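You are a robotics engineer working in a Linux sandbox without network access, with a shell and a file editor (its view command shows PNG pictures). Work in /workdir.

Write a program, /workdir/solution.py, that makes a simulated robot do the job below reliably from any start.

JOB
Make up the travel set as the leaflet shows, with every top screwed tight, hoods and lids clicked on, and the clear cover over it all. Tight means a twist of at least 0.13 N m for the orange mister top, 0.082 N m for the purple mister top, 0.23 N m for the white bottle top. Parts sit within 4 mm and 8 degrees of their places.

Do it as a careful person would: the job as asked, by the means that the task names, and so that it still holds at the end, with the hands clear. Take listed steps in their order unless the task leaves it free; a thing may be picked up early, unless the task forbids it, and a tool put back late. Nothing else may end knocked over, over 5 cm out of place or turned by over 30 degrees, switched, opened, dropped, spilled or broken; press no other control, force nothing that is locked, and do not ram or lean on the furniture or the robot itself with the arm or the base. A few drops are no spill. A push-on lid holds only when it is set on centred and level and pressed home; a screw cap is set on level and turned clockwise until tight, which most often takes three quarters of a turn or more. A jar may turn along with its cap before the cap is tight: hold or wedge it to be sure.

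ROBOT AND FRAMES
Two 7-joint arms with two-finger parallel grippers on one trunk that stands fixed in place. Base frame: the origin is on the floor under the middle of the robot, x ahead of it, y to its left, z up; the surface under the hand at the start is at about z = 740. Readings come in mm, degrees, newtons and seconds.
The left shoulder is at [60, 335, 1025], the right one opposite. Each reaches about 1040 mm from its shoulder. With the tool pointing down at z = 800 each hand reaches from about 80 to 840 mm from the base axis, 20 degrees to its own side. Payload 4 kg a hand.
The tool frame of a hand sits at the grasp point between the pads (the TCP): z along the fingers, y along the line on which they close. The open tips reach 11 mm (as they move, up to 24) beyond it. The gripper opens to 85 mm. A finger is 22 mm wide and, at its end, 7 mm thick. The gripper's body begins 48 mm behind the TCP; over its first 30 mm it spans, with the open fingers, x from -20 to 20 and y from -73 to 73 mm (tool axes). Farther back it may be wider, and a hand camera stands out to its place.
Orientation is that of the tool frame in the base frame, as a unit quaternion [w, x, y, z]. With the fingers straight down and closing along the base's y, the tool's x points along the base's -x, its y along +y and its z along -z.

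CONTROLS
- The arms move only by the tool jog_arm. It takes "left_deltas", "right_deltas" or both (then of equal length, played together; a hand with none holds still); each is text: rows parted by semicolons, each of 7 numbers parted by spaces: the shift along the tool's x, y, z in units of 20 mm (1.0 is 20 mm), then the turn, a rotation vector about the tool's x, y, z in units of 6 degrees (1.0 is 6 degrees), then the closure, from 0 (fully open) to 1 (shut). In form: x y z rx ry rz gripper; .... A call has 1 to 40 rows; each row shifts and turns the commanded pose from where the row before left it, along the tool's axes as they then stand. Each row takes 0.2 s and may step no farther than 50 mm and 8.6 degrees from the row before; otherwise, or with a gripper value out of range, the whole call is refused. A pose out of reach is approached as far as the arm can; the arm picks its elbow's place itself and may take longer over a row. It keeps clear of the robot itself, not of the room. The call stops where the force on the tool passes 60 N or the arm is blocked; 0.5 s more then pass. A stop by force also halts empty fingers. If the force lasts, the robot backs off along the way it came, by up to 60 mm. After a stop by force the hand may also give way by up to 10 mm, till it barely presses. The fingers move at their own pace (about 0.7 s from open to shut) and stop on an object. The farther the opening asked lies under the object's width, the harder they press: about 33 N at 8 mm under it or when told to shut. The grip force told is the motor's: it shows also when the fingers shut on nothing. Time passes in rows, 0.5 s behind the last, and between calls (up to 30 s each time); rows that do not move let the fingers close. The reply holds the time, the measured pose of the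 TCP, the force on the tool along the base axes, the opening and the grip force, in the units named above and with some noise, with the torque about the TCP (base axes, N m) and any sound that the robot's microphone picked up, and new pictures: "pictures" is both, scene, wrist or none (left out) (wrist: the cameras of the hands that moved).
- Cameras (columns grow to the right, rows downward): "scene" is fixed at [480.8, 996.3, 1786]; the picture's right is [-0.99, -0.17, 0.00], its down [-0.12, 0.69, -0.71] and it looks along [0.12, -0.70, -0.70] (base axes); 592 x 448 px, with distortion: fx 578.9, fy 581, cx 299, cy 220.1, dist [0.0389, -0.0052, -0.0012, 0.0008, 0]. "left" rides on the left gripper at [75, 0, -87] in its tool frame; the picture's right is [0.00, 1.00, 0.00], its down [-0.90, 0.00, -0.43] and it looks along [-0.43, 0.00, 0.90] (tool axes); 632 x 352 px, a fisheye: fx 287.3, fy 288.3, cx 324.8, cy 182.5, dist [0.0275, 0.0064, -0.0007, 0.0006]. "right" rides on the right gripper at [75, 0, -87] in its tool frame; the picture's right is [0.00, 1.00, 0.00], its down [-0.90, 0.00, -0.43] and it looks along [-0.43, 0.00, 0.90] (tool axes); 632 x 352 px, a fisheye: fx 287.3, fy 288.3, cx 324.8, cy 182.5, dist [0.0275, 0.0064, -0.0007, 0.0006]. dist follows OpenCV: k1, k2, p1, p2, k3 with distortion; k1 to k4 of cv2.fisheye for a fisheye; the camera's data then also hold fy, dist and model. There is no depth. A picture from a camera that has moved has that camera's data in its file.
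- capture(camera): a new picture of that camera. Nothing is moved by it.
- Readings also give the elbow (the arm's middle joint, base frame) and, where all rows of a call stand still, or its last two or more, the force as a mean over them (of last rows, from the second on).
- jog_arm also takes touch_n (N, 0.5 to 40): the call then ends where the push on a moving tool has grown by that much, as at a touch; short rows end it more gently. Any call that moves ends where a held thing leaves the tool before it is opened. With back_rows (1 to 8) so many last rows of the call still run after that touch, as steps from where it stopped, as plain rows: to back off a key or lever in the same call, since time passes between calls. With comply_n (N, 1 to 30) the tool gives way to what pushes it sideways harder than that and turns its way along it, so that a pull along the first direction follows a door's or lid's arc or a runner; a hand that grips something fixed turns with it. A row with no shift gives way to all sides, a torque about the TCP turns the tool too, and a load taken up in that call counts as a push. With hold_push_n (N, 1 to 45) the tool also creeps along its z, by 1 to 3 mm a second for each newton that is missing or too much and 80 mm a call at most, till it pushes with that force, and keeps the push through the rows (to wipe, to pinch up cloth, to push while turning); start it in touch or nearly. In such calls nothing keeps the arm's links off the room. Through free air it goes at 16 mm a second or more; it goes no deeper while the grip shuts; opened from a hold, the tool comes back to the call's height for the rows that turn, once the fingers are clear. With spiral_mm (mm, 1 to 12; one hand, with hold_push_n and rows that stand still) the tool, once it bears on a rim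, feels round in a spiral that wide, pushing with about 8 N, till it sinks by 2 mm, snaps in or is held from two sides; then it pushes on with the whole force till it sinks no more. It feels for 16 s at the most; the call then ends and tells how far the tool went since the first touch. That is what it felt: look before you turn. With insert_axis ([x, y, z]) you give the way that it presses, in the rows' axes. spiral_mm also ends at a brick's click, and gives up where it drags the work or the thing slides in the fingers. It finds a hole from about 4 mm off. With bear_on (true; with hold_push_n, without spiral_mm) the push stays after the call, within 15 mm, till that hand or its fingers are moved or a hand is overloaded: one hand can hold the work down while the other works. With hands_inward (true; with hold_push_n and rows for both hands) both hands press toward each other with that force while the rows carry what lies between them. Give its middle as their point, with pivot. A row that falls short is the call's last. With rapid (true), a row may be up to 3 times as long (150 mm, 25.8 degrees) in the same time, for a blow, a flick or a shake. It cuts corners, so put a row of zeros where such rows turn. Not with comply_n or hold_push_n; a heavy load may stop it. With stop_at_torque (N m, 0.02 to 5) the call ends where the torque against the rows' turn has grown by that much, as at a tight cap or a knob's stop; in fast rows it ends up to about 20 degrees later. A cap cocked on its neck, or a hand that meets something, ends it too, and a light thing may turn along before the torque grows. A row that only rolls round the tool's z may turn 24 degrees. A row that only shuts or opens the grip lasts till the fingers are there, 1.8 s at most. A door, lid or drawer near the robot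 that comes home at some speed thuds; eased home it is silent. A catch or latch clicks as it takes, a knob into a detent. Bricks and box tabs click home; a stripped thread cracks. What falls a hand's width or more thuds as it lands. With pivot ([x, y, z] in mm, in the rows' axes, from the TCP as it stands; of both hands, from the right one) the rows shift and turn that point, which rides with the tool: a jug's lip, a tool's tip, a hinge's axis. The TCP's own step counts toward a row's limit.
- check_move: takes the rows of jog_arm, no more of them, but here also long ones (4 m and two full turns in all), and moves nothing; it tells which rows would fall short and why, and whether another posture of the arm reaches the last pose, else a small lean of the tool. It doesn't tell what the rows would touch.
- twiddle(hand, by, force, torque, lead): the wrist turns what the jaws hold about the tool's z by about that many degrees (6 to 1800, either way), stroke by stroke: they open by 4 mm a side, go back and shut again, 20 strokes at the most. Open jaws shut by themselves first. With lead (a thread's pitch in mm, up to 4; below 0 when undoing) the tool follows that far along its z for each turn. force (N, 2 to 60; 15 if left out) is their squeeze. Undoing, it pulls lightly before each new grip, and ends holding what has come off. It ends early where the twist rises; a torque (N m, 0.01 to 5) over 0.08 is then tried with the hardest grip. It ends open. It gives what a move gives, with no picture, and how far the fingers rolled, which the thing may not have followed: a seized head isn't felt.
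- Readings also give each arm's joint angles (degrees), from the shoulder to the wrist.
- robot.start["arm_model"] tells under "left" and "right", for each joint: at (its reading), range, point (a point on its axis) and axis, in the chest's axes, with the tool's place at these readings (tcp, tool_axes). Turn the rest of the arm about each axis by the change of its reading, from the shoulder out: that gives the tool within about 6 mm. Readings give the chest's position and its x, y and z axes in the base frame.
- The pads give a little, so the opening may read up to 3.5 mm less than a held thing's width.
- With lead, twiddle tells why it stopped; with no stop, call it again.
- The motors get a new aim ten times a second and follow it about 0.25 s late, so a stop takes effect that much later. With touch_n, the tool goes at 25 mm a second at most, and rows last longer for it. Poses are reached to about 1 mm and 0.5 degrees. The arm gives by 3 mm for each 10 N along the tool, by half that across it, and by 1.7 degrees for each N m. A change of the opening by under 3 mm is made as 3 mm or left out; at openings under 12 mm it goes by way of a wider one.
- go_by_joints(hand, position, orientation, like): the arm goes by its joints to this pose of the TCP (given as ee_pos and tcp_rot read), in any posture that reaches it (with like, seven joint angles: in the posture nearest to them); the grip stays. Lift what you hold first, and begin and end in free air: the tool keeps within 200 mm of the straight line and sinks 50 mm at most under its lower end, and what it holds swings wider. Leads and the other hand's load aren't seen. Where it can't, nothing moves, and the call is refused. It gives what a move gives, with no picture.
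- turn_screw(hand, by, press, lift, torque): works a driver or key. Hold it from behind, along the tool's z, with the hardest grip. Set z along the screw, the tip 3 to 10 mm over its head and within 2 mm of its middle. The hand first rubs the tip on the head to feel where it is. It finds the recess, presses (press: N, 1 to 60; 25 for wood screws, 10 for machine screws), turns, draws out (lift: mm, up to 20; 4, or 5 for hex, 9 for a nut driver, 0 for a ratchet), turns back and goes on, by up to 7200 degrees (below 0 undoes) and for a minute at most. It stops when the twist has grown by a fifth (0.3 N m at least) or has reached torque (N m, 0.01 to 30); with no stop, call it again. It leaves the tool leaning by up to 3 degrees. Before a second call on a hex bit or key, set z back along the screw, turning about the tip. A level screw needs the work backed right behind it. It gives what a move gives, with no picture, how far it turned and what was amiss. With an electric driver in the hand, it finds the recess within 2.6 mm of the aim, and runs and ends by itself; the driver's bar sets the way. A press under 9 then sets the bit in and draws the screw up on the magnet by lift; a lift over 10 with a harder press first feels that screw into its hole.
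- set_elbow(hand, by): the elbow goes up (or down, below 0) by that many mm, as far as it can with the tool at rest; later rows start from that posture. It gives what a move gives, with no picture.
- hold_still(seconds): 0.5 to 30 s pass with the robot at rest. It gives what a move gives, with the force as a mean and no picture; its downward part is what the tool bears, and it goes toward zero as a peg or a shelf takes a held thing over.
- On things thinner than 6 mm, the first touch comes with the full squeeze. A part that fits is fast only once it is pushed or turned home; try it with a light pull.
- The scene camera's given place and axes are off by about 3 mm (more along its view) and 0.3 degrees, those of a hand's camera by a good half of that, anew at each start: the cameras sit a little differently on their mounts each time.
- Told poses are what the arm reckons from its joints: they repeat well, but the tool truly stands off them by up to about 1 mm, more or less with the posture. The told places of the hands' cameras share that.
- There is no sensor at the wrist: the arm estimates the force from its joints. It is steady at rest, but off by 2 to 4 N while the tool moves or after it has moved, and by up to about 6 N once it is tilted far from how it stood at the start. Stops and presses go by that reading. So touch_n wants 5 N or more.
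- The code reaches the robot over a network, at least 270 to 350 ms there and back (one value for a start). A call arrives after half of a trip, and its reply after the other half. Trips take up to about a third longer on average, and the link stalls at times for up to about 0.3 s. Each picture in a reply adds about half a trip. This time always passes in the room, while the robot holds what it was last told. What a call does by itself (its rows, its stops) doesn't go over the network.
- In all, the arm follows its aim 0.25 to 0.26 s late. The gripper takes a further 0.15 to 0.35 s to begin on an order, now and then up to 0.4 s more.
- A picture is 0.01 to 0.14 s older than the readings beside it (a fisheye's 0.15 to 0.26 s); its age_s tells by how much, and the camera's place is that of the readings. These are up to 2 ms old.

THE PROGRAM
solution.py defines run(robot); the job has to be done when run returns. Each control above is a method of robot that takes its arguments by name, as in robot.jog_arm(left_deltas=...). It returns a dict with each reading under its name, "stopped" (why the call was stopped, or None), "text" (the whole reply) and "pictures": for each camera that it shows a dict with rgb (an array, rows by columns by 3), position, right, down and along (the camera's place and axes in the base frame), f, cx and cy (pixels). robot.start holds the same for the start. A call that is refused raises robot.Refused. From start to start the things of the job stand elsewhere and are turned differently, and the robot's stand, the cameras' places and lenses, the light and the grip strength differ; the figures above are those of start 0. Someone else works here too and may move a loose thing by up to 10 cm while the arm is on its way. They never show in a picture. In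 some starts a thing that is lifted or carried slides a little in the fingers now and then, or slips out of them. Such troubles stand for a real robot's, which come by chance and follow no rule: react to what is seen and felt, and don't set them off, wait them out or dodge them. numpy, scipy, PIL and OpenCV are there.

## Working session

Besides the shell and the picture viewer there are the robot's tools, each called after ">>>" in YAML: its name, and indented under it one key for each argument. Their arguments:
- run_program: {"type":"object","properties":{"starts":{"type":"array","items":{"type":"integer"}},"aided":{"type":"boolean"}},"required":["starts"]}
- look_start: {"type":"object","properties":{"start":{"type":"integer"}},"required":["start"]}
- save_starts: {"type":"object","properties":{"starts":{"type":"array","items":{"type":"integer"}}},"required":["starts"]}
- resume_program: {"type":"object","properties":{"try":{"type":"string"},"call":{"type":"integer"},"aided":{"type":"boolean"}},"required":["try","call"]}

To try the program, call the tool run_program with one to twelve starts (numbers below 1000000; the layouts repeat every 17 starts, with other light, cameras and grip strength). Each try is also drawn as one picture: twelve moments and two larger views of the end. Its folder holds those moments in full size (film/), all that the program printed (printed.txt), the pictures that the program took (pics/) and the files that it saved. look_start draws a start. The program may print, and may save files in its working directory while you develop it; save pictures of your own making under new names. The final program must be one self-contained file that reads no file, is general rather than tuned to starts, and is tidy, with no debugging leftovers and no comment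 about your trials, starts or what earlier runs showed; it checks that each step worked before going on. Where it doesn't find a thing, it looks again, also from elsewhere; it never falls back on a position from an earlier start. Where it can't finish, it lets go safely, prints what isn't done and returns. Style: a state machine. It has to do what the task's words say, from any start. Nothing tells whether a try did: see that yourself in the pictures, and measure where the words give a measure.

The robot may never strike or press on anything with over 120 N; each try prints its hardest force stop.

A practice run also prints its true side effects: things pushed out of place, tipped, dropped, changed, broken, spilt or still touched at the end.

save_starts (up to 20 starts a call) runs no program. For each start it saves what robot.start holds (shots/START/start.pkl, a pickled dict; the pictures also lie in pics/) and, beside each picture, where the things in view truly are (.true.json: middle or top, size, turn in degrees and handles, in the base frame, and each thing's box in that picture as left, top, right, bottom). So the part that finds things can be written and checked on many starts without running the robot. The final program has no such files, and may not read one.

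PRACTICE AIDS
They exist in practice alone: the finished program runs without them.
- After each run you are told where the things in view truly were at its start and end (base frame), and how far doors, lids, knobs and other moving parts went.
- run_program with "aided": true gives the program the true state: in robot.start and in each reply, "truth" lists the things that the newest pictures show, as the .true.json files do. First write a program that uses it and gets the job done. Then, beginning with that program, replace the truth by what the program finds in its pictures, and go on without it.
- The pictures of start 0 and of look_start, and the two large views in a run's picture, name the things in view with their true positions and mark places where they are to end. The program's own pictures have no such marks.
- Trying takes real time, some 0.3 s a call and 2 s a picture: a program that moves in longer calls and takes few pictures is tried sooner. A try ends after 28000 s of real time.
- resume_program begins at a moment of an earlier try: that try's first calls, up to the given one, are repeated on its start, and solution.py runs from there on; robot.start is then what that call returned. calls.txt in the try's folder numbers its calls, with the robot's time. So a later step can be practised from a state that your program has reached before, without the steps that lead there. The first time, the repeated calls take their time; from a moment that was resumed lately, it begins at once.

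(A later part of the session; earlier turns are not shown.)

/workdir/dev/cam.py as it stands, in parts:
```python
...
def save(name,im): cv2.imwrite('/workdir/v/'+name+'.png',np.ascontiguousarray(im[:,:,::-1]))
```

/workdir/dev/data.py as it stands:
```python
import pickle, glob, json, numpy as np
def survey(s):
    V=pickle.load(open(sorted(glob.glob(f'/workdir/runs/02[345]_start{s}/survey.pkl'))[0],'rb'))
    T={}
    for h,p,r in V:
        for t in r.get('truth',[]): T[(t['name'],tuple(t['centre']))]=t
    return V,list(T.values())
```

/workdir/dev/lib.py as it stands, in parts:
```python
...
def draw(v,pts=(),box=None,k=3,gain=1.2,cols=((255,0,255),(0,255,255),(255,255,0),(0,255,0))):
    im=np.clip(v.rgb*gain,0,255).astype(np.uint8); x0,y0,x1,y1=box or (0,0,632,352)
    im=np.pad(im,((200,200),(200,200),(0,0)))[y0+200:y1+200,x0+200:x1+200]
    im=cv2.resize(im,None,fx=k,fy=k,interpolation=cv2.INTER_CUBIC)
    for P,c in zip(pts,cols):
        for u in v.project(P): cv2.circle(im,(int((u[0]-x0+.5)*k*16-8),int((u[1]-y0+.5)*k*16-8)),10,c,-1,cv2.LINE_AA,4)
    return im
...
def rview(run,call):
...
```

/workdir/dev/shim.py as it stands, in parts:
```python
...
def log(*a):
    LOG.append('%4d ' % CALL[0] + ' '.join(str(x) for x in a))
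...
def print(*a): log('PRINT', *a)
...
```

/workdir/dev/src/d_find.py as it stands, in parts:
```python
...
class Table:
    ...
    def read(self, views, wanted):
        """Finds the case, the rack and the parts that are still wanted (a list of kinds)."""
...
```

```bash
cd /workdir; cat dev/lib.py dev/rep.py; grep -n "orange mister top" runs/036_start3/log.txt | head -5; ls runs/036_start1/pics | tail -30 | tr '\n' ' '
```

```text
import sys, glob, pickle, json
sys.path.insert(0,'/workdir/dev')
exec(''.join(open(f).read() for f in sorted(glob.glob('/workdir/dev/src/[a-y]_*.py'))))
np.set_printoptions(suppress=True, precision=2, linewidth=200)
from cam import tile, save
from data import survey
def qmat(q): return Rotation.from_quat([q[1], q[2], q[3], q[0]]).as_matrix()
def mkview(h,p,r,offset=(0,0,0),white=None): return View(p,np.array(r[h+'_ee_pos'],float),qmat(r[h+'_tcp_rot']),r[h+'_opening'],np.array(offset,float),white)
def oldview(path,offset=(0,0,0)):
    p,r=pickle.load(open(path,'rb'))
    h=min(HANDS,key=lambda h:np.linalg.norm(p['position']-r[h+'_ee_pos']))
    return mkview(h,p,r,offset),r
def sviews(s,cal=True):
    V,T=survey(s); out=[]
    for h in ('right','left'):
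        vs=[mkview(*v) for v in V if v[0]==h]; o=camera_offset(vs) if cal else np.zeros(3); w=np.median([v.table for v in vs],0)
        out+=[mkview(*v,o,w) for v in V if v[0]==h]
    return out,T
def draw(v,pts=(),box=None,k=3,gain=1.2,cols=((255,0,255),(0,255,255),(255,255,0),(0,255,0))):
    im=np.clip(v.rgb*gain,0,255).astype(np.uint8); x0,y0,x1,y1=box or (0,0,632,352)
    im=np.pad(im,((200,200),(200,200),(0,0)))[y0+200:y1+200,x0+200:x1+200]
    im=cv2.resize(im,None,fx=k,fy=k,interpolation=cv2.INTER_CUBIC)
    for P,c in zip(pts,cols):
        for u in v.project(P): cv2.circle(im,(int((u[0]-x0+.5)*k*16-8),int((u[1]-y0+.5)*k*16-8)),10,c,-1,cv2.LINE_AA,4)
    return im
NAMES={MISTER:'mister bottle',GREEN:'green sq',YELLOW:'yellow sq',PINK:'pink sq',ORANGE_TOP:'orange mister top',PURPLE_TOP:'purple mister top',ORANGE_HOOD:'orange mister hood',PURPLE_HOOD:'purple mister hood',CAP:'white bottle top',POT:'cream pot',LID:'lid',FUNNEL:'funnel',DROPPER:'dropper',SPATULA:'spatula'}
KINDS={k.name:k for k in list(NAMES)+[CASE,RACK,COVER]}
def world(s): return [Thing(KINDS[n],np.array(xy,float),f,y) for n,xy,f,y in pickle.load(open('/workdir/dev/worlds.pkl','rb'))[s]]
_META={}
def rview(run,call):
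    d=glob.glob('/workdir/runs/%s*'%run)[0]
    if d not in _META: _META[d]=pickle.load(open(d+'/meta.pkl','rb'))
    side,p,tcp,tool,op,off,white=_META[d][call]
    if d+'p' not in _META:
        fs=sorted((f for f in glob.glob(d+'/pics/*.png') if 'scene' not in f),key=lambda f:int(f.split('/')[-1].split('_')[0])); calls=sorted(k for k in _META[d] if isinstance(k,int)); M={}; i=0
        pos=[json.load(open(f[:-3]+'json'))['position'] if os.path.exists(f[:-3]+'json') else (0,0,0) for f in fs]
        for c in calls:
            for j in range(i,len(fs)):
                if np.linalg.norm(np.subtract(pos[j],_META[d][c][1]['position']))<0.15: M[c]=fs[j]; i=j+1; break
        _META[d+'p']=M
    p=dict(p,rgb=cv2.imread(_META[d+'p'][call])[...,::-1].copy()); v=View(p,tcp,tool,op,off,white); v.call=call; return v
import os
def meta(run): return pickle.load(open(glob.glob('/workdir/runs/%s*'%run)[0]+'/meta.pkl','rb'))
def gray(m): return np.repeat((np.clip(m,0,1)*255).astype(np.uint8)[...,None],3,2)
def rep(p,*pairs):
    p='/workdir/dev/src/'+p; s=open(p).read()
    for a,b in zip(pairs[::2],pairs[1::2]):
        assert s.count(a)==1,(p,a,s.count(a)); s=s.replace(a,b)
    open(p,'w').write(s)
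def between(p,a,b,new):
    p='/workdir/dev/src/'+p; s=open(p).read(); i=s.index(a); j=s.index(b,i) if b else len(s)
    open(p,'w').write(s[:i]+new+s[j:])
250: 129 == choose orange mister top at well 1
252: 129 == approach orange mister top at well 1
260: 133 == grip orange mister top at well 1
264: 136 == aim orange mister top at well 1
272: 139 == insert orange mister top at well 1
256_right.json 256_right.png 257_right.json 257_right.png 258_right.json 258_right.png 262_left.json 262_left.png 263_left.json 263_left.png 264_left.json 264_left.png 265_left.json 265_left.png 270_right.json 270_right.png 271_right.json 271_right.png 274_right.json 274_right.png 275_right.json 275_right.png 282_right.json 282_right.png 288_right.json 288_right.png 293_right.json 293_right.png 300_right.json 300_right.png 
```

```bash
cd /workdir; sed -n '250,290p' runs/036_start3/log.txt | cut -c1-230; for s in 1 2 3 4; do echo S$s; grep -B4 "something has been moved" runs/036_start$s/log.txt | grep -v PRINT | grep "==\|TROUBLE" | cut -c1-150; done
```

```text
 129 == choose orange mister top at well 1
 129     plan right orange mi(791.1,-260.2,818.0 y-96.0 ax0.0,0.0) take 6 leave 35 lean 37 None
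 129 == approach orange mister top at well 1
 130   . jog r 320s [769.13 -95.53 949.9 ] h18.5 l36.9 r0.1 F [0.5, 0.2, -0.3] o 58.8 0.0 J   
 131   . go_ r 323s [ 790.64 -259.46  948.99] h5.7 l36.8 r-0.2 F [0.7, -1.2, -0.9] o 58.8 0.0 J [-21  49 -52  78  64  41 -43]  
 132   . jog r 326s [ 790.64 -260.04  949.29] h5.8 l36.8 r-0.3 F [0.7, -0.9, -1.3] o 36.7 0.1 J   
 132     truth travel case [732, 25] y-87 t0 [740, 770]; orange mister [792, -259] y-99 t0 [750, 856]; purple mister [800, -205] y-99 t0 [750, 856]
 133   . jog r 327s [ 791.13 -261.1   880.75] h5.7 l37.3 r0.1 F [1.0, -0.1, 1.0] o 36.7 0.0 J   
 133     truth travel case [732, 25] y-87 t0 [740, 770]; orange mister [792, -259] y-99 t0 [750, 856]; purple mister [800, -205] y-99 t0 [750, 856]
 133     fit orange mi(791.7,-259.1,818.0 y-96.0 ax0.0,0.0) -> orange mi(790.9,-260.0,818.0 y-96.0 ax-0.0,0.0) top [ 790.94 -259.96  856.01] s0.64
 133 == grip orange mister top at well 1
 134   . jog r 329s [ 791.93 -260.5   876.85] h5.7 l37.3 r0.1 F [1.1, -0.3, 0.2] o 36.7 0.0 J   
 135   . jog r 332s [ 791.83 -261.2   836.05] h5.7 l37.3 r0.1 F [1.5, -0.2, 0.9] o 36.7 0.1 J  {'touch_n': 8} 
 136   . jog r 333s [ 791.73 -261.1   836.25] h5.7 l37.3 r0.1 F [1.5, -0.3, 1.2] o 24.0 31.4 J   
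 136 == aim orange mister top at well 1
 137   . jog r 335s [ 792.03 -261.    866.65] h5.7 l37.2 r0.1 F [1.0, -0.3, -1.2] o 24.0 31.2 J   
 138   . jog r 341s [721.19 120.64 930.56] h34.7 l37.4 r0.1 F [0.2, -0.3, 0.3] o 24.0 30.8 J   
 139   . jog r 342s [720.68 120.84 930.55] h34.7 l37.3 r0.0 F [0.4, 0.0, -0.3] o 24.0 30.2 J   
 139     truth travel case [732, 25] y-87 t0 [740, 770]; orange mister [716, 119] y-67 t6 [847, 955]; purple mister [800, -205] y-99 t0 [750, 856]
 139     fit orange mi(720.1,120.5,912.3 y-66.9 ax0.0,-0.0) -> orange mi(720.5,120.7,912.4 y-66.9 ax0.1,-0.0) top [720.54 120.64 950.37] s0.54
 139     case case(732.2,22.8,740.0 y-87.0 ax0.0,0.0) s0.92
 139     fit mister bo(756.8,144.3,748.0 y-87.0 ax0.0,0.0) -> mister bo(756.9,144.5,747.9 y-87.0 ax-0.0,-0.6) top [756.84 143.55 837.93] s0.64
 139 == insert orange mister top at well 1
 140   . jog r 344s [755.1  144.42 929.76] h34.7 l37.3 r0.2 F [0.2, 0.0, 1.1] o 24.0 30.8 J   
 141   . jog r 346s [757.3  143.12 931.06] h34.7 l37.3 r0.2 F [-0.4, -0.3, 0.3] o 24.0 30.7 J   
 142   . jog r 348s [756.2  143.52 903.06] h34.7 l37.3 r0.2 F [0.7, -1.9, 1.5] o 24.0 31.1 J  {'touch_n': 7} ["stopped in row 9 (right hand): the force on the tool changed by as much as was asked; the commanded pose now lies on th
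 142 !! TROUBLE insert the orange mister top touched something on its way down
 142 PRINT insert: the orange mister top touched something on its way down
 142 == recover orange mister top at well 1
 142 == aim orange mister top at well 1
 143   . jog r 350s [756.33 143.15 933.83] h34.6 l37.1 r-0.3 F [-0.4, -0.7, 0.4] o 24.0 31.4 J   
 144   . jog r 352s [723.13 120.65 930.33] h34.6 l37.1 r-0.3 F [0.3, -0.5, 0.8] o 24.0 31.1 J   
 145   . jog r 353s [723.23 120.65 930.33] h34.6 l37.1 r-0.3 F [0.4, -0.6, 0.9] o 24.0 30.5 J   
 145     truth travel case [732, 25] y-87 t0 [740, 770]; orange mister [718, 120] y-67 t6 [847, 955]; purple mister [800, -205] y-99 t0 [750, 856]
 145     fit orange mi(722.9,120.5,912.2 y-67.1 ax0.4,-0.2) -> orange mi(723.2,120.7,912.2 y-67.1 ax0.3,-0.3) top [723.37 120.5  950.22] s0.57
 145     case case(732.2,22.7,740.0 y-87.0 ax0.0,0.0) s0.94
 145     fit mister bo(756.8,144.2,748.0 y-87.0 ax0.0,0.0) -> mister bo(756.7,144.3,747.9 y-87.0 ax0.3,-0.3) top [757.17 143.86 837.9 ] s0.58
 145 == insert orange mister top at well 1
 146   . jog r 355s [757.35 143.86 930.64] h34.6 l37.2 r-0.3 F [0.5, -0.3, -0.6] o 24.0 30.9 J   
 147   . jog r 358s [757.23 143.75 903.43] h34.6 l37.1 r-0.3 F [-0.1, -0.5, 0.8] o 24.0 30.8 J  {'touch_n': 7} ["stopped in row 8 (right hand): the force on the tool changed by as much as was asked; the commanded pose now lies on 
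 147 !! TROUBLE insert the orange mister top touched something on its way down
S1
 102 !! TROUBLE approach something has been moved
S2
  71 !! TROUBLE approach something has been moved
 106 !! TROUBLE approach something has been moved
 542 !! TROUBLE approach something has been moved
S3
  92 !! TROUBLE approach something has been moved
S4
  99 !! TROUBLE approach something has been moved
```

```bash
cd /workdir; n=$(grep -n "choose cream pot at well 7" runs/036_start4/log.txt | head -1 | cut -d: -f1); sed -n "$((n-45)),$((n+50))p" runs/036_start4/log.txt | cut -c1-200
```

```text
 551   . go_ l 1476s [ 400.13  450.33 1040.08] h20.2 l9.9 r-0.1 F [1.9, -0.8, -0.2] o 44.9 0.0 J [-92  19 -92 104  24  68 -26]  
 551 == check white bottle top at well 5
 552   . jog r 1480s [740.89 -68.47 900.19] h21.4 l36.8 r-0.0 F [-0.5, -1.3, 2.9] o 50.2 0.0 J   
 552     truth travel case [724, 54] y-97 t0 [740, 770]; orange mister [769, 168] y-166 t0 [756, 862]; purple mister [761, 109] y137 t0 [756, 862]
 552     case case(723.8,52.3,740.0 y-96.7 ax0.0,0.0) s0.95
 552     fit white bot(740.7,-70.5,821.0 y-96.7 ax0.0,0.0) -> white bot(740.0,-69.8,821.0 y-96.7 ax0.0,-0.0) top [740.04 -69.82 843.04] s0.88
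 552 PRINT done: white bottle top at well 5
 552 == choose cream pot at well 6
 552     plan left cream pot(578.0,138.0,740.0 y0.0 ax0.0,0.0) take -21 leave -15 lean 25 None
 552 == approach cream pot at well 6
 553   . jog r 1482s [739.79 -69.57 950.39] h21.4 l36.8 r-0.0 F [-0.5, -2.1, 0.8] o 50.2 0.1 J   
 554   . go_ r 1488s [ 399.8  -449.57 1040.19] h-19.9 l10.1 r-0.3 F [-0.2, -1.0, -0.1] o 50.2 0.1 J [-93  19 -93 105  24  68 -26]  
 555   . go_ l 1493s [577.93 138.35 949.91] h-20.7 l24.8 r-0.2 F [1.6, 0.3, -0.6] o 44.9 0.1 J [-20  37 -64 101  55  47 -45]  
 556   . jog l 1494s [577.83 138.35 949.91] h-20.7 l24.8 r-0.2 F [1.7, 0.3, -0.6] o 56.1 0.1 J   
 556     truth travel case [724, 54] y-97 t0 [740, 770]; cream pot [550, 208] y-103 t0 [740, 770]; cream pot [578, 137] y-104 t0 [740, 770]
 557   . jog l 1497s [577.74 136.36 794.03] h-20.7 l25.1 r0.2 F [2.8, 0.2, -0.8] o 56.1 0.0 J   
 557     truth travel case [724, 54] y-97 t0 [740, 770]; cream pot [550, 208] y-103 t0 [740, 770]; cream pot [578, 137] y-104 t0 [740, 770]
 557     fit cream pot(581.3,135.9,740.0 y0.0 ax0.0,0.0) -> cream pot(580.1,135.5,740.0 y0.0 ax-0.0,-0.0) top [580.05 135.49 769.97] s0.38
 557 == grip cream pot at well 6
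 558   . jog l 1498s [580.16 134.16 790.24] h-20.7 l25.2 r0.2 F [2.4, -1.0, 0.9] o 56.1 0.1 J   
 559   . jog l 1500s [579.22 134.82 790.03] h-21.2 l25.1 r0.3 F [1.7, -0.8, -0.8] o 56.1 0.0 J   
 560   . jog l 1502s [580.03 135.52 767.83] h-21.2 l25.1 r0.2 F [2.1, -0.6, 0.7] o 56.1 0.1 J  {'touch_n': 8} 
 561   . jog l 1503s [580.13 135.62 768.33] h-21.2 l25.1 r0.2 F [2.1, -0.6, 0.6] o 42.2 34.4 J   
 561 == aim cream pot at well 6
 562   . jog l 1505s [579.92 135.91 798.31] h-21.2 l24.9 r-0.2 F [3.7, -1.1, -2.5] o 42.2 34.5 J   
 563   . jog l 1507s [654.45 180.2  804.63] h-14.4 l25.1 r-0.4 F [2.9, -0.4, -0.3] o 42.2 34.3 J   
 564   . jog l 1508s [654.45 180.   804.83] h-14.4 l25.1 r-0.4 F [2.9, -0.4, -0.2] o 42.2 34.1 J   
 564     truth travel case [724, 54] y-97 t0 [740, 770]; cream pot [550, 208] y-103 t0 [740, 770]; cream pot [653, 180] y-97 t1 [776, 806]
 564     fit cream pot(654.5,180.3,776.5 y6.8 ax-0.2,-0.6) -> cream pot(654.3,180.4,776.7 y6.8 ax0.1,-0.7) top [654.33 180.06 806.71] s0.38
 564     case case(723.8,54.0,740.0 y-96.7 ax0.0,0.0) s0.95
 564 == insert cream pot at well 6
 565   . jog l 1510s [705.85 167.8  804.83] h-14.4 l25.1 r-0.4 F [3.3, -1.0, -0.1] o 42.2 34.4 J   
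 566   . jog l 1512s [706.17 168.   800.54] h-14.4 l25.2 r-0.4 F [3.5, -0.9, 0.6] o 42.2 34.5 J   
 567   . jog l 1513s [706.16 168.69 800.55] h-14.4 l25.3 r0.2 F [2.6, -0.8, -0.2] o 42.2 34.5 J   
 568   . jog l 1516s [705.96 168.41 786.55] h-14.5 l25.3 r0.0 F [2.1, -0.9, 1.4] o 42.2 34.6 J  {'touch_n': 6} ["stopped in row 7 (left hand): the force on the tool changed by as much as was asked; th
 568 == release cream pot at well 6
 569   . jog l 1517s [705.96 168.49 786.45] h-14.5 l25.3 r0.2 F [2.2, -0.8, 1.0] o 49.2 0.1 J   
 570   . jog l 1519s [705.96 168.79 816.55] h-14.5 l25.3 r0.2 F [3.4, -0.7, -1.3] o 49.5 0.1 J   
 570 == check cream pot at well 6
 571   . jog l 1520s [705.16 168.99 899.95] h-14.4 l25.3 r0.2 F [2.8, -1.5, -2.3] o 49.5 0.0 J   
 572   . jog l 1522s [705.69 168.88 899.22] h-14.5 l37.0 r0.1 F [4.9, -1.2, 0.0] o 65.3 0.1 J   
 572     truth travel case [723, 54] y-96 t0 [740, 770]; cream pot [550, 208] y-103 t0 [740, 770]; cream pot [704, 169] y-97 t0 [758, 788]
 572     case case(722.8,54.1,740.0 y-96.4 ax0.0,0.0) s0.92
 572     fit cream pot(704.4,168.8,758.0 y-96.7 ax0.0,0.0) -> cream pot(703.8,169.3,758.0 y-96.7 ax0.0,-0.0) top [703.79 169.33 788.01] s0.87
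 572 PRINT done: cream pot at well 6
 572 == choose cream pot at well 7
 572     plan left cream pot(550.0,208.0,740.0 y0.0 ax0.0,0.0) take -7 leave -12 lean 25 None
 572 == approach cream pot at well 7
 573   . jog l 1525s [704.7  168.9  950.82] h-14.3 l37.0 r0.1 F [3.4, -1.5, -1.3] o 65.3 0.1 J   
 574   . go_ l 1527s [549.48 207.7  950.95] h-6.7 l25.2 r0.0 F [3.8, -0.3, 1.7] o 65.7 0.2 J [-29  30 -65 109  56  45 -58]  
 575   . jog l 1529s [549.63 207.7  950.02] h-6.8 l25.0 r0.0 F [3.7, -0.1, 1.5] o 55.1 0.0 J   
 575     truth travel case [723, 54] y-96 t0 [740, 770]; cream pot [550, 208] y-103 t0 [740, 770]; cream pot [704, 169] y-97 t0 [758, 788]
 576   . jog l 1531s [549.82 208.14 792.91] h-6.3 l24.9 r0.0 F [4.2, -1.2, 0.4] o 55.1 0.1 J   
 576     truth travel case [723, 54] y-96 t0 [740, 770]; cream pot [550, 208] y-103 t0 [740, 770]; cream pot [704, 169] y-97 t0 [758, 788]
 576     fit cream pot(552.7,207.0,740.0 y0.0 ax0.0,0.0) -> cream pot(552.0,206.5,740.0 y-0.0 ax0.0,-0.0) top [551.96 206.48 770.01] s0.42
 576 == grip cream pot at well 7
 577   . jog l 1533s [551.99 207.04 789.2 ] h-6.3 l24.8 r0.0 F [3.1, -1.0, 0.2] o 55.1 0.1 J   
 578   . jog l 1535s [551.92 207.45 767.81] h-6.2 l24.9 r0.0 F [2.8, -1.1, 2.3] o 55.1 0.1 J  {'touch_n': 8} 
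 579   . jog l 1536s [551.6  207.55 767.4 ] h-6.2 l24.8 r0.0 F [2.7, -1.0, 2.2] o 42.9 34.8 J   
 579 == aim cream pot at well 7
 580   . jog l 1538s [551.5  206.75 797.7 ] h-6.2 l24.8 r0.0 F [3.4, -0.8, -1.6] o 42.9 35.0 J   
 581   . jog l 1541s [645.04 113.28 803.31] h-12.2 l24.8 r-0.2 F [2.0, -0.1, 0.6] o 42.9 35.0 J   
 582   . jog l 1542s [645.15 113.25 803.42] h-12.2 l25.0 r-0.1 F [2.1, 0.0, 0.7] o 42.9 35.2 J   
 582     truth travel case [723, 54] y-96 t0 [740, 770]; cream pot [643, 114] y-109 t0 [776, 806]; cream pot [704, 169] y-97 t0 [758, 788]
 582     fit cream pot(645.7,113.2,776.0 y-6.0 ax-0.2,-0.1) -> cream pot(645.7,113.2,776.1 y-6.0 ax-0.1,-0.1) top [645.67 113.11 806.11] s0.35
 582     case case(722.8,54.1,740.0 y-96.4 ax0.0,0.0) s0.92
 582 == insert cream pot at well 7
 583   . jog l 1545s [696.14 102.58 803.21] h-12.2 l24.8 r-0.2 F [3.2, -0.5, 0.3] o 42.9 34.5 J   
 584   . jog l 1546s [696.26 102.17 800.32] h-12.2 l24.9 r-0.2 F [3.5, -0.1, -0.2] o 42.9 34.5 J   
 585   . jog l 1547s [696.36 103.17 800.02] h-12.2 l24.9 r-0.2 F [3.3, -0.1, -0.7] o 42.9 34.6 J   
 586   . jog l 1549s [697.62 103.02 794.45] h-12.2 l25.3 r-0.0 F [3.3, -0.3, -0.8] o 42.2 34.2 J  {'touch_n': 6} ["stopped in row 6 (left hand): the force on the tool changed by as much as was asked; 
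 587   . jog l 1550s [696.81 103.71 800.8 ] h-12.1 l24.8 r0.2 F [2.5, -0.5, -0.8] o 42.2 34.1 J   
 588   . jog l 1552s [696.62 103.31 799.96] h-11.8 l24.3 r0.4 F [3.0, -0.2, -0.7] o 42.2 34.0 J   
 589   . jog l 1553s [697.29 102.91 799.49] h-11.9 l24.6 r-0.3 F [2.9, -1.9, -0.3] o 42.2 34.3 J   
 590   . jog l 1555s [698.63 102.15 791.41] h-11.8 l24.8 r0.1 F [4.3, -3.4, 0.8] o 42.2 34.0 J  {'touch_n': 6} ["stopped in row 7 (left hand): the force on the tool changed by as much as was asked; th
 591   . jog l 1557s [698.3  102.24 791.34] h-11.8 l25.2 r0.1 F [5.2, -4.6, -0.1] o 42.2 33.3 J  {'touch_n': 9} ["stopped in row 5 (left hand): the force on the tool changed by as much as was asked; t
 592   . jog l 1558s [698.09 104.36 796.33] h-11.7 l25.0 r-0.5 F [3.9, -2.2, -1.1] o 42.2 33.6 J   
 593   . jog l 1559s [696.67 105.4  799.48] h-12.3 l24.5 r-0.3 F [1.0, -0.5, -0.4] o 42.2 32.7 J   
 594   . jog l 1561s [696.79 103.93 799.23] h-11.8 l25.0 r-0.4 F [2.1, -0.7, -0.4] o 42.2 33.2 J   
 595   . jog l 1563s [697.2  103.09 791.74] h-11.8 l25.2 r-0.2 F [2.7, -1.0, 1.7] o 42.2 34.2 J  {'touch_n': 6} ["stopped in row 6 (left hand): the force on the tool changed by as much as was asked; t
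 596   . jog l 1565s [697.11 103.15 791.7 ] h-11.9 l24.7 r0.1 F [2.2, -1.2, 1.8] o 42.2 32.8 J  {'touch_n': 9} ["stopped in row 4 (left hand): the force on the tool changed by as much as was asked; th
 597   . jog l 1566s [696.94 104.77 797.61] h-11.9 l24.9 r-0.0 F [2.8, -1.0, -1.5] o 42.2 32.7 J   
 598   . jog l 1567s [696.41 105.23 799.6 ] h-12.3 l24.7 r-0.0 F [2.4, -1.3, -0.2] o 42.2 32.2 J   
 599   . jog l 1569s [695.9  105.09 799.24] h-11.8 l25.2 r-0.2 F [2.1, -0.4, -0.1] o 42.2 33.3 J   
 600   . jog l 1570s [696.04 104.27 799.81] h-11.9 l24.9 r-0.0 F [3.3, -0.9, 0.9] o 42.2 33.0 J   
 601   . jog l 1572s [696.88 103.75 791.63] h-11.8 l25.1 r0.1 F [3.3, -0.4, 1.8] o 42.2 33.0 J  {'touch_n': 6} ["stopped in row 7 (left hand): the force on the tool changed by as much as was asked; th
 602   . jog l 1574s [697.04 103.62 791.56] h-12.2 l25.4 r-0.1 F [2.6, 0.0, 0.3] o 42.2 32.9 J  {'touch_n': 9} ["stopped in row 5 (left hand): the force on the tool changed by as much as was asked; th
 603   . jog l 1575s [696.13 104.51 796.81] h-12.1 l24.9 r0.1 F [3.2, -1.3, -0.3] o 42.2 33.3 J   
 604   . jog l 1577s [694.66 103.89 800.28] h-12.3 l24.5 r0.3 F [2.3, -1.6, -1.6] o 42.2 33.0 J   
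 605   . jog l 1578s [695.03 102.93 799.66] h-11.7 l24.3 r-0.2 F [3.3, 0.0, 0.3] o 42.2 32.8 J   
 606   . jog l 1579s [696.43 104.13 799.51] h-11.8 l24.9 r0.2 F [2.0, -1.4, -0.5] o 42.2 32.9 J   
 607   . jog l 1581s [695.6  103.77 799.44] h-12.1 l25.2 r-0.2 F [3.3, -0.7, 0.4] o 42.2 33.4 J   
 608   . jog l 1583s [696.28 103.58 791.73] h-12.1 l25.1 r-0.2 F [2.9, -0.6, 1.9] o 42.2 32.5 J  {'touch_n': 6} ["stopped in row 6 (left hand): the force on the tool changed by as much as was asked; t
 609   . jog l 1584s [696.18 103.38 791.63] h-12.1 l25.1 r-0.2 F [2.7, -1.1, 2.2] o 41.9 32.9 J  {'touch_n': 9} ["stopped in row 4 (left hand): the force on the tool changed by as much as was asked; t
 610   . jog l 1586s [696.12 104.38 797.96] h-12.1 l25.4 r0.2 F [2.7, -1.9, -1.1] o 41.9 32.7 J   
 611   . jog l 1587s [695.6  103.37 799.71] h-12.1 l24.8 r0.4 F [3.0, -1.4, -0.2] o 41.9 33.0 J   
```

```bash
cd /workdir; for s in 1 2 3 4; do echo S$s; python - <<E
import re
L=open('runs/036_start$s/log.txt').read().split('\n')
st=None
for i,l in enumerate(L):
    if '==' in l: st=l
    if 'truth' in l and '== aim' in st:
        f=L[i+1]; m=re.search(r'-> (.*?)\((.*?)\).* s([\d.]+)$',f)
        if not m: continue
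        x,y,z=map(float,m.group(2).split()[0].split(','))
        best=None
        for t in l.split('truth ')[1].split('; '):
            q=re.match(r'(.*) \[(-?\d+), (-?\d+)\] y(-?\d+) t(\d+) \[(\d+), (\d+)\]',t)
            if q and abs(int(q.group(2))-x)<15 and abs(int(q.group(3))-y)<15 and 'case' not in q.group(1)[-5:]: best=q
        print(st[:32].ljust(32), 's',m.group(3), m.group(2).split()[2], best and (round(int(best.group(2))-x), round(int(best.group(3))-y), round(int(best.group(6))-z), 't'+best.group(5)))
E
done
```

```text
S1
  20 == aim mister bottle at wel s 0.38 ax1.0,-0.4 (2, 0, 0, 't0')
  41 == aim mister bottle at wel s 0.46 ax0.9,0.0 (2, 0, 0, 't0')
  65 == aim green bottle at well s 0.80 ax1.2,0.3 (2, 1, 0, 't0')
  88 == aim yellow bottle at wel s 0.72 ax-1.0,0.1 (0, 0, 0, 't0')
 124 == aim pink bottle at well  s 0.78 ax-0.2,-0.6 (0, 0, 1, 't0')
 141 == aim orange mister top at s 0.72 ax-0.3,-0.3 (1, 0, -68, 't0')
 234 == aim purple mister top at s 0.44 ax0.4,0.4 (6, 4, -54, 't8')
 240 == aim purple mister top at s 0.46 ax0.6,0.3 (6, 5, -54, 't9')
 245 == aim purple mister top at s 0.47 ax0.7,0.4 (6, 5, -54, 't9')
 251 == aim purple mister top at s 0.48 ax0.4,0.1 (7, 5, -54, 't9')
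S2
  20 == aim mister bottle at wel s 0.45 ax0.8,-0.0 (2, 0, 0, 't0')
  39 == aim mister bottle at wel s 0.48 ax0.4,0.4 (1, 0, 0, 't0')
  58 == aim green bottle at well s 0.77 ax1.2,0.4 (3, 0, 0, 't0')
  93 == aim yellow bottle at wel s 0.80 ax0.4,0.6 (2, 0, 0, 't0')
 128 == aim pink bottle at well  s 0.72 ax0.2,0.9 (1, 1, 0, 't1')
 146 == aim orange mister top at s 0.76 ax0.4,0.3 (2, 0, -68, 't0')
 207 == aim purple mister top at s 0.80 ax-0.1,0.3 (1, 0, -68, 't0')
 273 == aim orange hood at well  s 0.76 ax-0.4,-0.0 (0, 0, 0, 't0')
 296 == aim purple hood at well  s 0.65 ax0.1,-0.2 (1, 0, 0, 't0')
 322 == aim white bottle top at  s 0.81 ax-0.0,0.5 None
 398 == aim white bottle top at  s 0.83 ax-0.2,-0.0 None
 483 == aim white bottle top at  s 0.86 ax-0.2,0.5 None
 563 == aim cream pot at well 6  s 0.59 ax-0.2,0.0 (0, 0, 0, 't0')
 585 == aim cream pot at well 7  s 0.53 ax-0.1,0.0 (0, 0, 0, 't0')
 603 == aim pot lid at well 6    s 0.77 ax0.4,0.3 None
 631 == aim pot lid at well 7    s 0.75 ax0.2,0.4 None
 658 == aim funnel at well 8     s 0.54 ax-0.5,-0.0 (1, 0, 0, 't0')
 677 == aim dropper at well 9    s 0.68 ax0.5,-0.2 (2, 0, 0, 't1')
 698 == aim spatula at well 10   s 0.19 ax-0.7,-0.2 (0, 0, 0, 't1')
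 718 == aim cover                s 0.65 ax0.1,-0.0 (0, 0, -1, 't0')
S3
  20 == aim mister bottle at wel s 0.56 ax-0.4,0.4 (0, 0, 0, 't0')
  38 == aim mister bottle at wel s 0.49 ax-0.7,-0.1 (-1, 2, 0, 't0')
  57 == aim green bottle at well s 0.67 ax0.7,1.1 (0, 2, 0, 't1')
  79 == aim yellow bottle at wel s 0.76 ax1.2,0.3 (2, 2, 0, 't0')
 114 == aim pink bottle at well  s 0.72 ax-1.1,-0.5 (-1, 1, 0, 't1')
 136 == aim orange mister top at s 0.54 ax0.1,-0.0 (-4, -2, -65, 't6')
 142 == aim orange mister top at s 0.57 ax0.3,-0.3 (-5, -1, -65, 't6')
 147 == aim orange mister top at s 0.57 ax0.1,-0.0 (-4, -1, -66, 't6')
 152 == aim orange mister top at s 0.56 ax0.2,0.1 (-5, -1, -66, 't6')
 157 == aim orange mister top at s 0.58 ax0.5,-0.0 (-5, -1, -65, 't6')
S4
  21 == aim mister bottle at wel s 0.69 ax0.4,-0.1 (0, 0, -1, 't0')
  46 == aim mister bottle at wel s 0.50 ax-0.6,0.4 (0, 0, 0, 't1')
  66 == aim green bottle at well s 0.77 ax0.5,1.2 (1, 2, 0, 't1')
  84 == aim yellow bottle at wel s 0.77 ax0.6,0.9 (0, 1, 0, 't0')
 121 == aim pink bottle at well  s 0.73 ax0.4,0.5 (0, 1, 0, 't0')
 141 == aim orange mister top at s 0.81 ax0.4,0.3 (0, 0, -68, 't0')
 206 == aim purple mister top at s 0.83 ax0.3,0.7 (0, 0, -68, 't0')
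 310 == aim orange hood at well  s 0.79 ax-0.3,-0.2 (0, -1, 0, 't0')
 331 == aim purple hood at well  s 0.70 ax-0.3,0.7 (-1, 0, 0, 't1')
 359 == aim white bottle top at  s 0.80 ax0.0,0.0 None
 427 == aim white bottle top at  s 0.78 ax0.5,0.4 None
 489 == aim white bottle top at  s 0.78 ax-0.2,0.0 None
 561 == aim cream pot at well 6  s 0.38 ax0.1,-0.7 (-1, 0, -1, 't1')
 579 == aim cream pot at well 7  s 0.35 ax-0.1,-0.1 (-3, 1, 0, 't0')
 691 == aim cream pot at well 7  s 0.50 ax0.0,-0.2 (-5, 1, -8, 't27')
 802 == aim cream pot at well 7  s 0.53 ax0.1,-0.0 (-6, 1, -8, 't28')
 921 == aim cream pot at well 7  s 0.54 ax0.1,-0.4 (-5, 1, -8, 't28')
1030 == aim cream pot at well 7  s 0.59 ax0.3,-0.3 (-5, 1, -8, 't29')
```

```bash
cd /workdir; for s in 1 2 3 4; do echo S$s; grep "  world" runs/036_start$s/log.txt | sed -e "s/ ax0.0,0.0//g; s/,740.0//g; s/ y0.0//g; s/'//g" | cut -c1-800 | sed 's/\[array.*//' ; done | head -12
```

```text
S1
  13     world [case(713.0,45.7 y-95.8), rack(714.0,-281.0 y-93.0), purple mi(721.4,-196.1,818.0 y-93.0), orange mi(718.6,-250.0,818.0 y-93.0), spatula(714.2,-312.0,746.0 y-93.0), dropper(711.6,-364.9,746.0 y-93.0), cover(666.0,445.0), green bot(570.0,34.0), yellow bo(576.0,-120.0), pink bott(536.0,-50.0), funnel(586.0,322.0), pot lid(632.0,254.0), pot lid(852.0,142.0), cream pot(584.0,116.0), cream pot(530.0,206.0), purple ho(650.0,-368.0), orange ho(782.0,-212.0), white bot(552.0,-200.0), white bot(518.0,-276.0), white bot(560.0,-356.0), mister bo(644.0,-160.0), mister bo(616.0,-244.0)] 
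 116     world [case(714.2,45.4 y-96.2), rack(717.0,-284.0 y-96.0), purple mi(721.9,-194.5,818.0 y-96.0), orange mi(719.1,-251.2,818.0 y-96.0), spatula(712.3,-316.8,746.0 y-96.0), dropper(712.1,-366.5,746.0 y-96.0), cover(672.0,445.0), pink bott(536.0,-50.0), funnel(586.0,322.0), pot lid(632.0,254.0), pot lid(854.0,142.0), cream pot(532.0,206.0), cream pot(584.0,116.0), purple ho(648.0,-368.0), orange ho(782.0,-212.0), white bot(518.0,-276.0), white bot(552.0,-200.0), white bot(560.0,-358.0), mister bo(758.1,161.3,748.0 y-95.8), mister bo(751.5,101.6,748.0 y-95.8), green bot(745.0,42.0,748.0 y-96.2), yellow bo(738.5,-17.6,748.0 y-96.2)] 
 222     world [case(713.5,45.4 y-96.2), rack(717.0,-281.0 y-96.0), purple mi(717.9,-203.5,818.0 y-96.0), spatula(714.3,-314.8,746.0 y-96.0), dropper(711.1,-365.5,746.0 y-96.0), cover(672.0,442.0), funnel(586.0,322.0), pot lid(632.0,254.0), pot lid(852.0,140.0), cream pot(584.0,116.0), cream pot(530.0,206.0), purple ho(650.0,-368.0), orange ho(782.0,-212.0), white bot(552.0,-200.0), white bot(560.0,-358.0), white bot(518.0,-276.0), mister bo(757.3,161.3,748.0 y-95.8), mister bo(750.8,101.6,748.0 y-95.8), green bot(744.3,42.0,748.0 y-96.2), yellow bo(737.8,-17.7,748.0 y-96.2), pink bott(731.3,-77.3,748.0 y-96.3), orange mi(757.3,161.3,824.5 y-96.3)] 
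S2
  13     world [case(729.6,34.4 y-82.3), rack(753.0,-266.0 y-111.0), purple mi(787.5,-186.6,818.0 y-111.0), orange mi(766.8,-238.0,818.0 y-111.0), spatula(741.5,-299.7,746.0 y-111.0), dropper(723.5,-344.4,746.0 y-111.0), cover(720.0,442.0 y9.0), green bot(538.0,28.0), yellow bo(556.0,-122.0), pink bott(556.0,-42.0), funnel(554.0,272.0), pot lid(748.0,294.0), pot lid(662.0,254.0), cream pot(564.0,110.0), cream pot(550.0,196.0), purple ho(654.0,-326.0), orange ho(568.0,-254.0), white bot(596.0,-366.0), white bot(552.0,-210.0), white bot(602.0,-312.0), mister bo(630.0,-254.0), mister bo(610.0,-186.0)] 
  85     world [case(729.8,34.6 y-82.4), rack(753.0,-266.0 y-111.0), purple mi(786.5,-186.6,818.0 y-111.0), orange mi(765.8,-238.0,818.0 y-111.0), spatula(742.5,-296.7,746.0 y-111.0), dropper(723.5,-343.4,746.0 y-111.0), cover(717.0,442.0 y6.0), yellow bo(556.0,-122.0), pink bott(556.0,-42.0), funnel(554.0,272.0), pot lid(748.0,294.0), pot lid(662.0,254.0), cream pot(564.0,110.0), cream pot(552.0,196.0), purple ho(654.0,-326.0), orange ho(568.0,-254.0), white bot(602.0,-312.0), white bot(552.0,-210.0), white bot(596.0,-366.0), mister bo(744.8,157.6,748.0 y-82.4), mister bo(752.7,98.1,748.0 y-82.4), green bot(760.6,38.7,748.0 y-82.4)] 
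 120     world [case(729.9,34.7 y-82.4), rack(753.0,-263.0 y-111.0), purple mi(787.5,-187.6,818.0 y-111.0), orange mi(766.8,-237.0,818.0 y-111.0), spatula(742.5,-296.7,746.0 y-111.0), dropper(723.5,-345.4,746.0 y-111.0), cover(720.0,439.0 y9.0), pink bott(556.0,-42.0), funnel(554.0,272.0), pot lid(748.0,294.0), pot lid(662.0,254.0), cream pot(564.0,108.0), cream pot(550.0,196.0), purple ho(654.0,-326.0), orange ho(568.0,-254.0), white bot(596.0,-366.0), white bot(602.0,-312.0), white bot(552.0,-210.0), mister bo(744.7,157.8,748.0 y-82.4), mister bo(752.7,98.3,748.0 y-82.4), green bot(760.6,38.8,748.0 y-82.4), yellow bo(768.6,-20.7,748.0 y-82.4)] 
 556     world [case(732.2,34.8 y-81.8), rack(753.0,-266.0 y-111.0), spatula(741.5,-299.7,746.0 y-111.0), dropper(723.5,-344.4,746.0 y-111.0), cover(720.0,442.0 y9.0), funnel(554.0,272.0), pot lid(748.0,294.0), pot lid(662.0,254.0), cream pot(564.0,108.0), cream pot(550.0,194.0), mister bo(745.8,158.0,748.0 y-82.4), mister bo(754.4,98.6,748.0 y-82.4), green bot(762.9,39.3,748.0 y-82.4), yellow bo(771.4,-20.1,748.0 y-82.4), pink bott(780.0,-79.5,748.0 y-82.4), orange mi(745.8,158.0,824.5 y-82.4), purple mi(754.4,98.6,824.5 y-82.4), orange ho(745.8,158.0,842.0 y-82.6), purple ho(754.4,98.6,842.0 y-82.4), white bot(762.9,39.3,821.0 y-82.4), white bot(771.4,-20.1,821.0 y-82.3), white bot(780.0,-79.5,821.0 y-81.8)] 
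S3
  13     world [case(731.2,23.7 y-86.9), rack(780.0,-290.0 y-99.0), purple mi(800.3,-205.0,818.0 y-99.0), orange mi(791.7,-260.4,818.0 y-99.0), spatula(780.5,-322.6,746.0 y-99.0), dropper(771.7,-373.0,746.0 y-99.0), cover(684.0,427.0), green bot(590.0,22.0), yellow bo(576.0,-128.0), pink bott(558.0,-56.0), funnel(560.0,304.0), pot lid(746.0,296.0), pot lid(656.0,296.0), cream pot(586.0,112.0), cream pot(564.0,206.0), purple ho(556.0,-376.0), orange ho(596.0,-320.0), white bot(518.0,-318.0), white bot(522.0,-258.0), white bot(528.0,-208.0), mister bo(618.0,-234.0), mister bo(710.0,-188.0)] 
 106     world [case(732.2,23.2 y-86.8), rack(780.0,-293.0 y-96.0), purple mi(798.9,-205.5,818.0 y-96.0), orange mi(791.1,-260.2,818.0 y-96.0), spatula(781.3,-324.8,746.0 y-96.0), dropper(773.1,-374.5,746.0 y-96.0), cover(684.0,430.0), pink bott(558.0,-56.0), funnel(562.0,302.0), pot lid(746.0,296.0), pot lid(656.0,296.0), cream pot(586.0,112.0), cream pot(566.0,206.0), purple ho(556.0,-376.0), orange ho(596.0,-320.0), white bot(518.0,-318.0), white bot(522.0,-258.0), white bot(526.0,-208.0), mister bo(756.4,144.7,748.0 y-87.0), mister bo(759.8,84.8,748.0 y-87.0), green bot(763.1,24.9,748.0 y-87.0), yellow bo(766.4,-35.0,748.0 y-86.9)] 
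```

```bash
cd /workdir; cat dev/cam.py | grep -A12 "def tile\|def save"; cat > /tmp/a.py <<'E'
exec(open('/workdir/dev/lib.py').read())
ims=[]
for run,c in (('036_start4',576),('036_start4',582),('036_start4',694),('036_start3',139),('036_start1',144),('036_start1',237),('036_start1',227),('036_start1',226)):
    v=rview(run,c); ims.append(draw(v,(),(170,40,480,300),2))
save('a',np.vstack([np.hstack(ims[i:i+3]+[ims[0]*0]*(3-len(ims[i:i+3]))) for i in (0,3,6)]))
E
python /tmp/a.py
```

```text
def tile(ims,n):
    h=max(i.shape[0] for i in ims); w=max(i.shape[1] for i in ims)
    ims=[np.pad(i,((0,h-i.shape[0]),(0,w-i.shape[1]),(0,0))) for i in ims]
    while len(ims)%n: ims.append(np.zeros_like(ims[0]))
    return np.vstack([np.hstack(ims[i:i+n]) for i in range(0,len(ims),n)])
def save(name,im): cv2.imwrite('/workdir/v/'+name+'.png',np.ascontiguousarray(im[:,:,::-1]))
```

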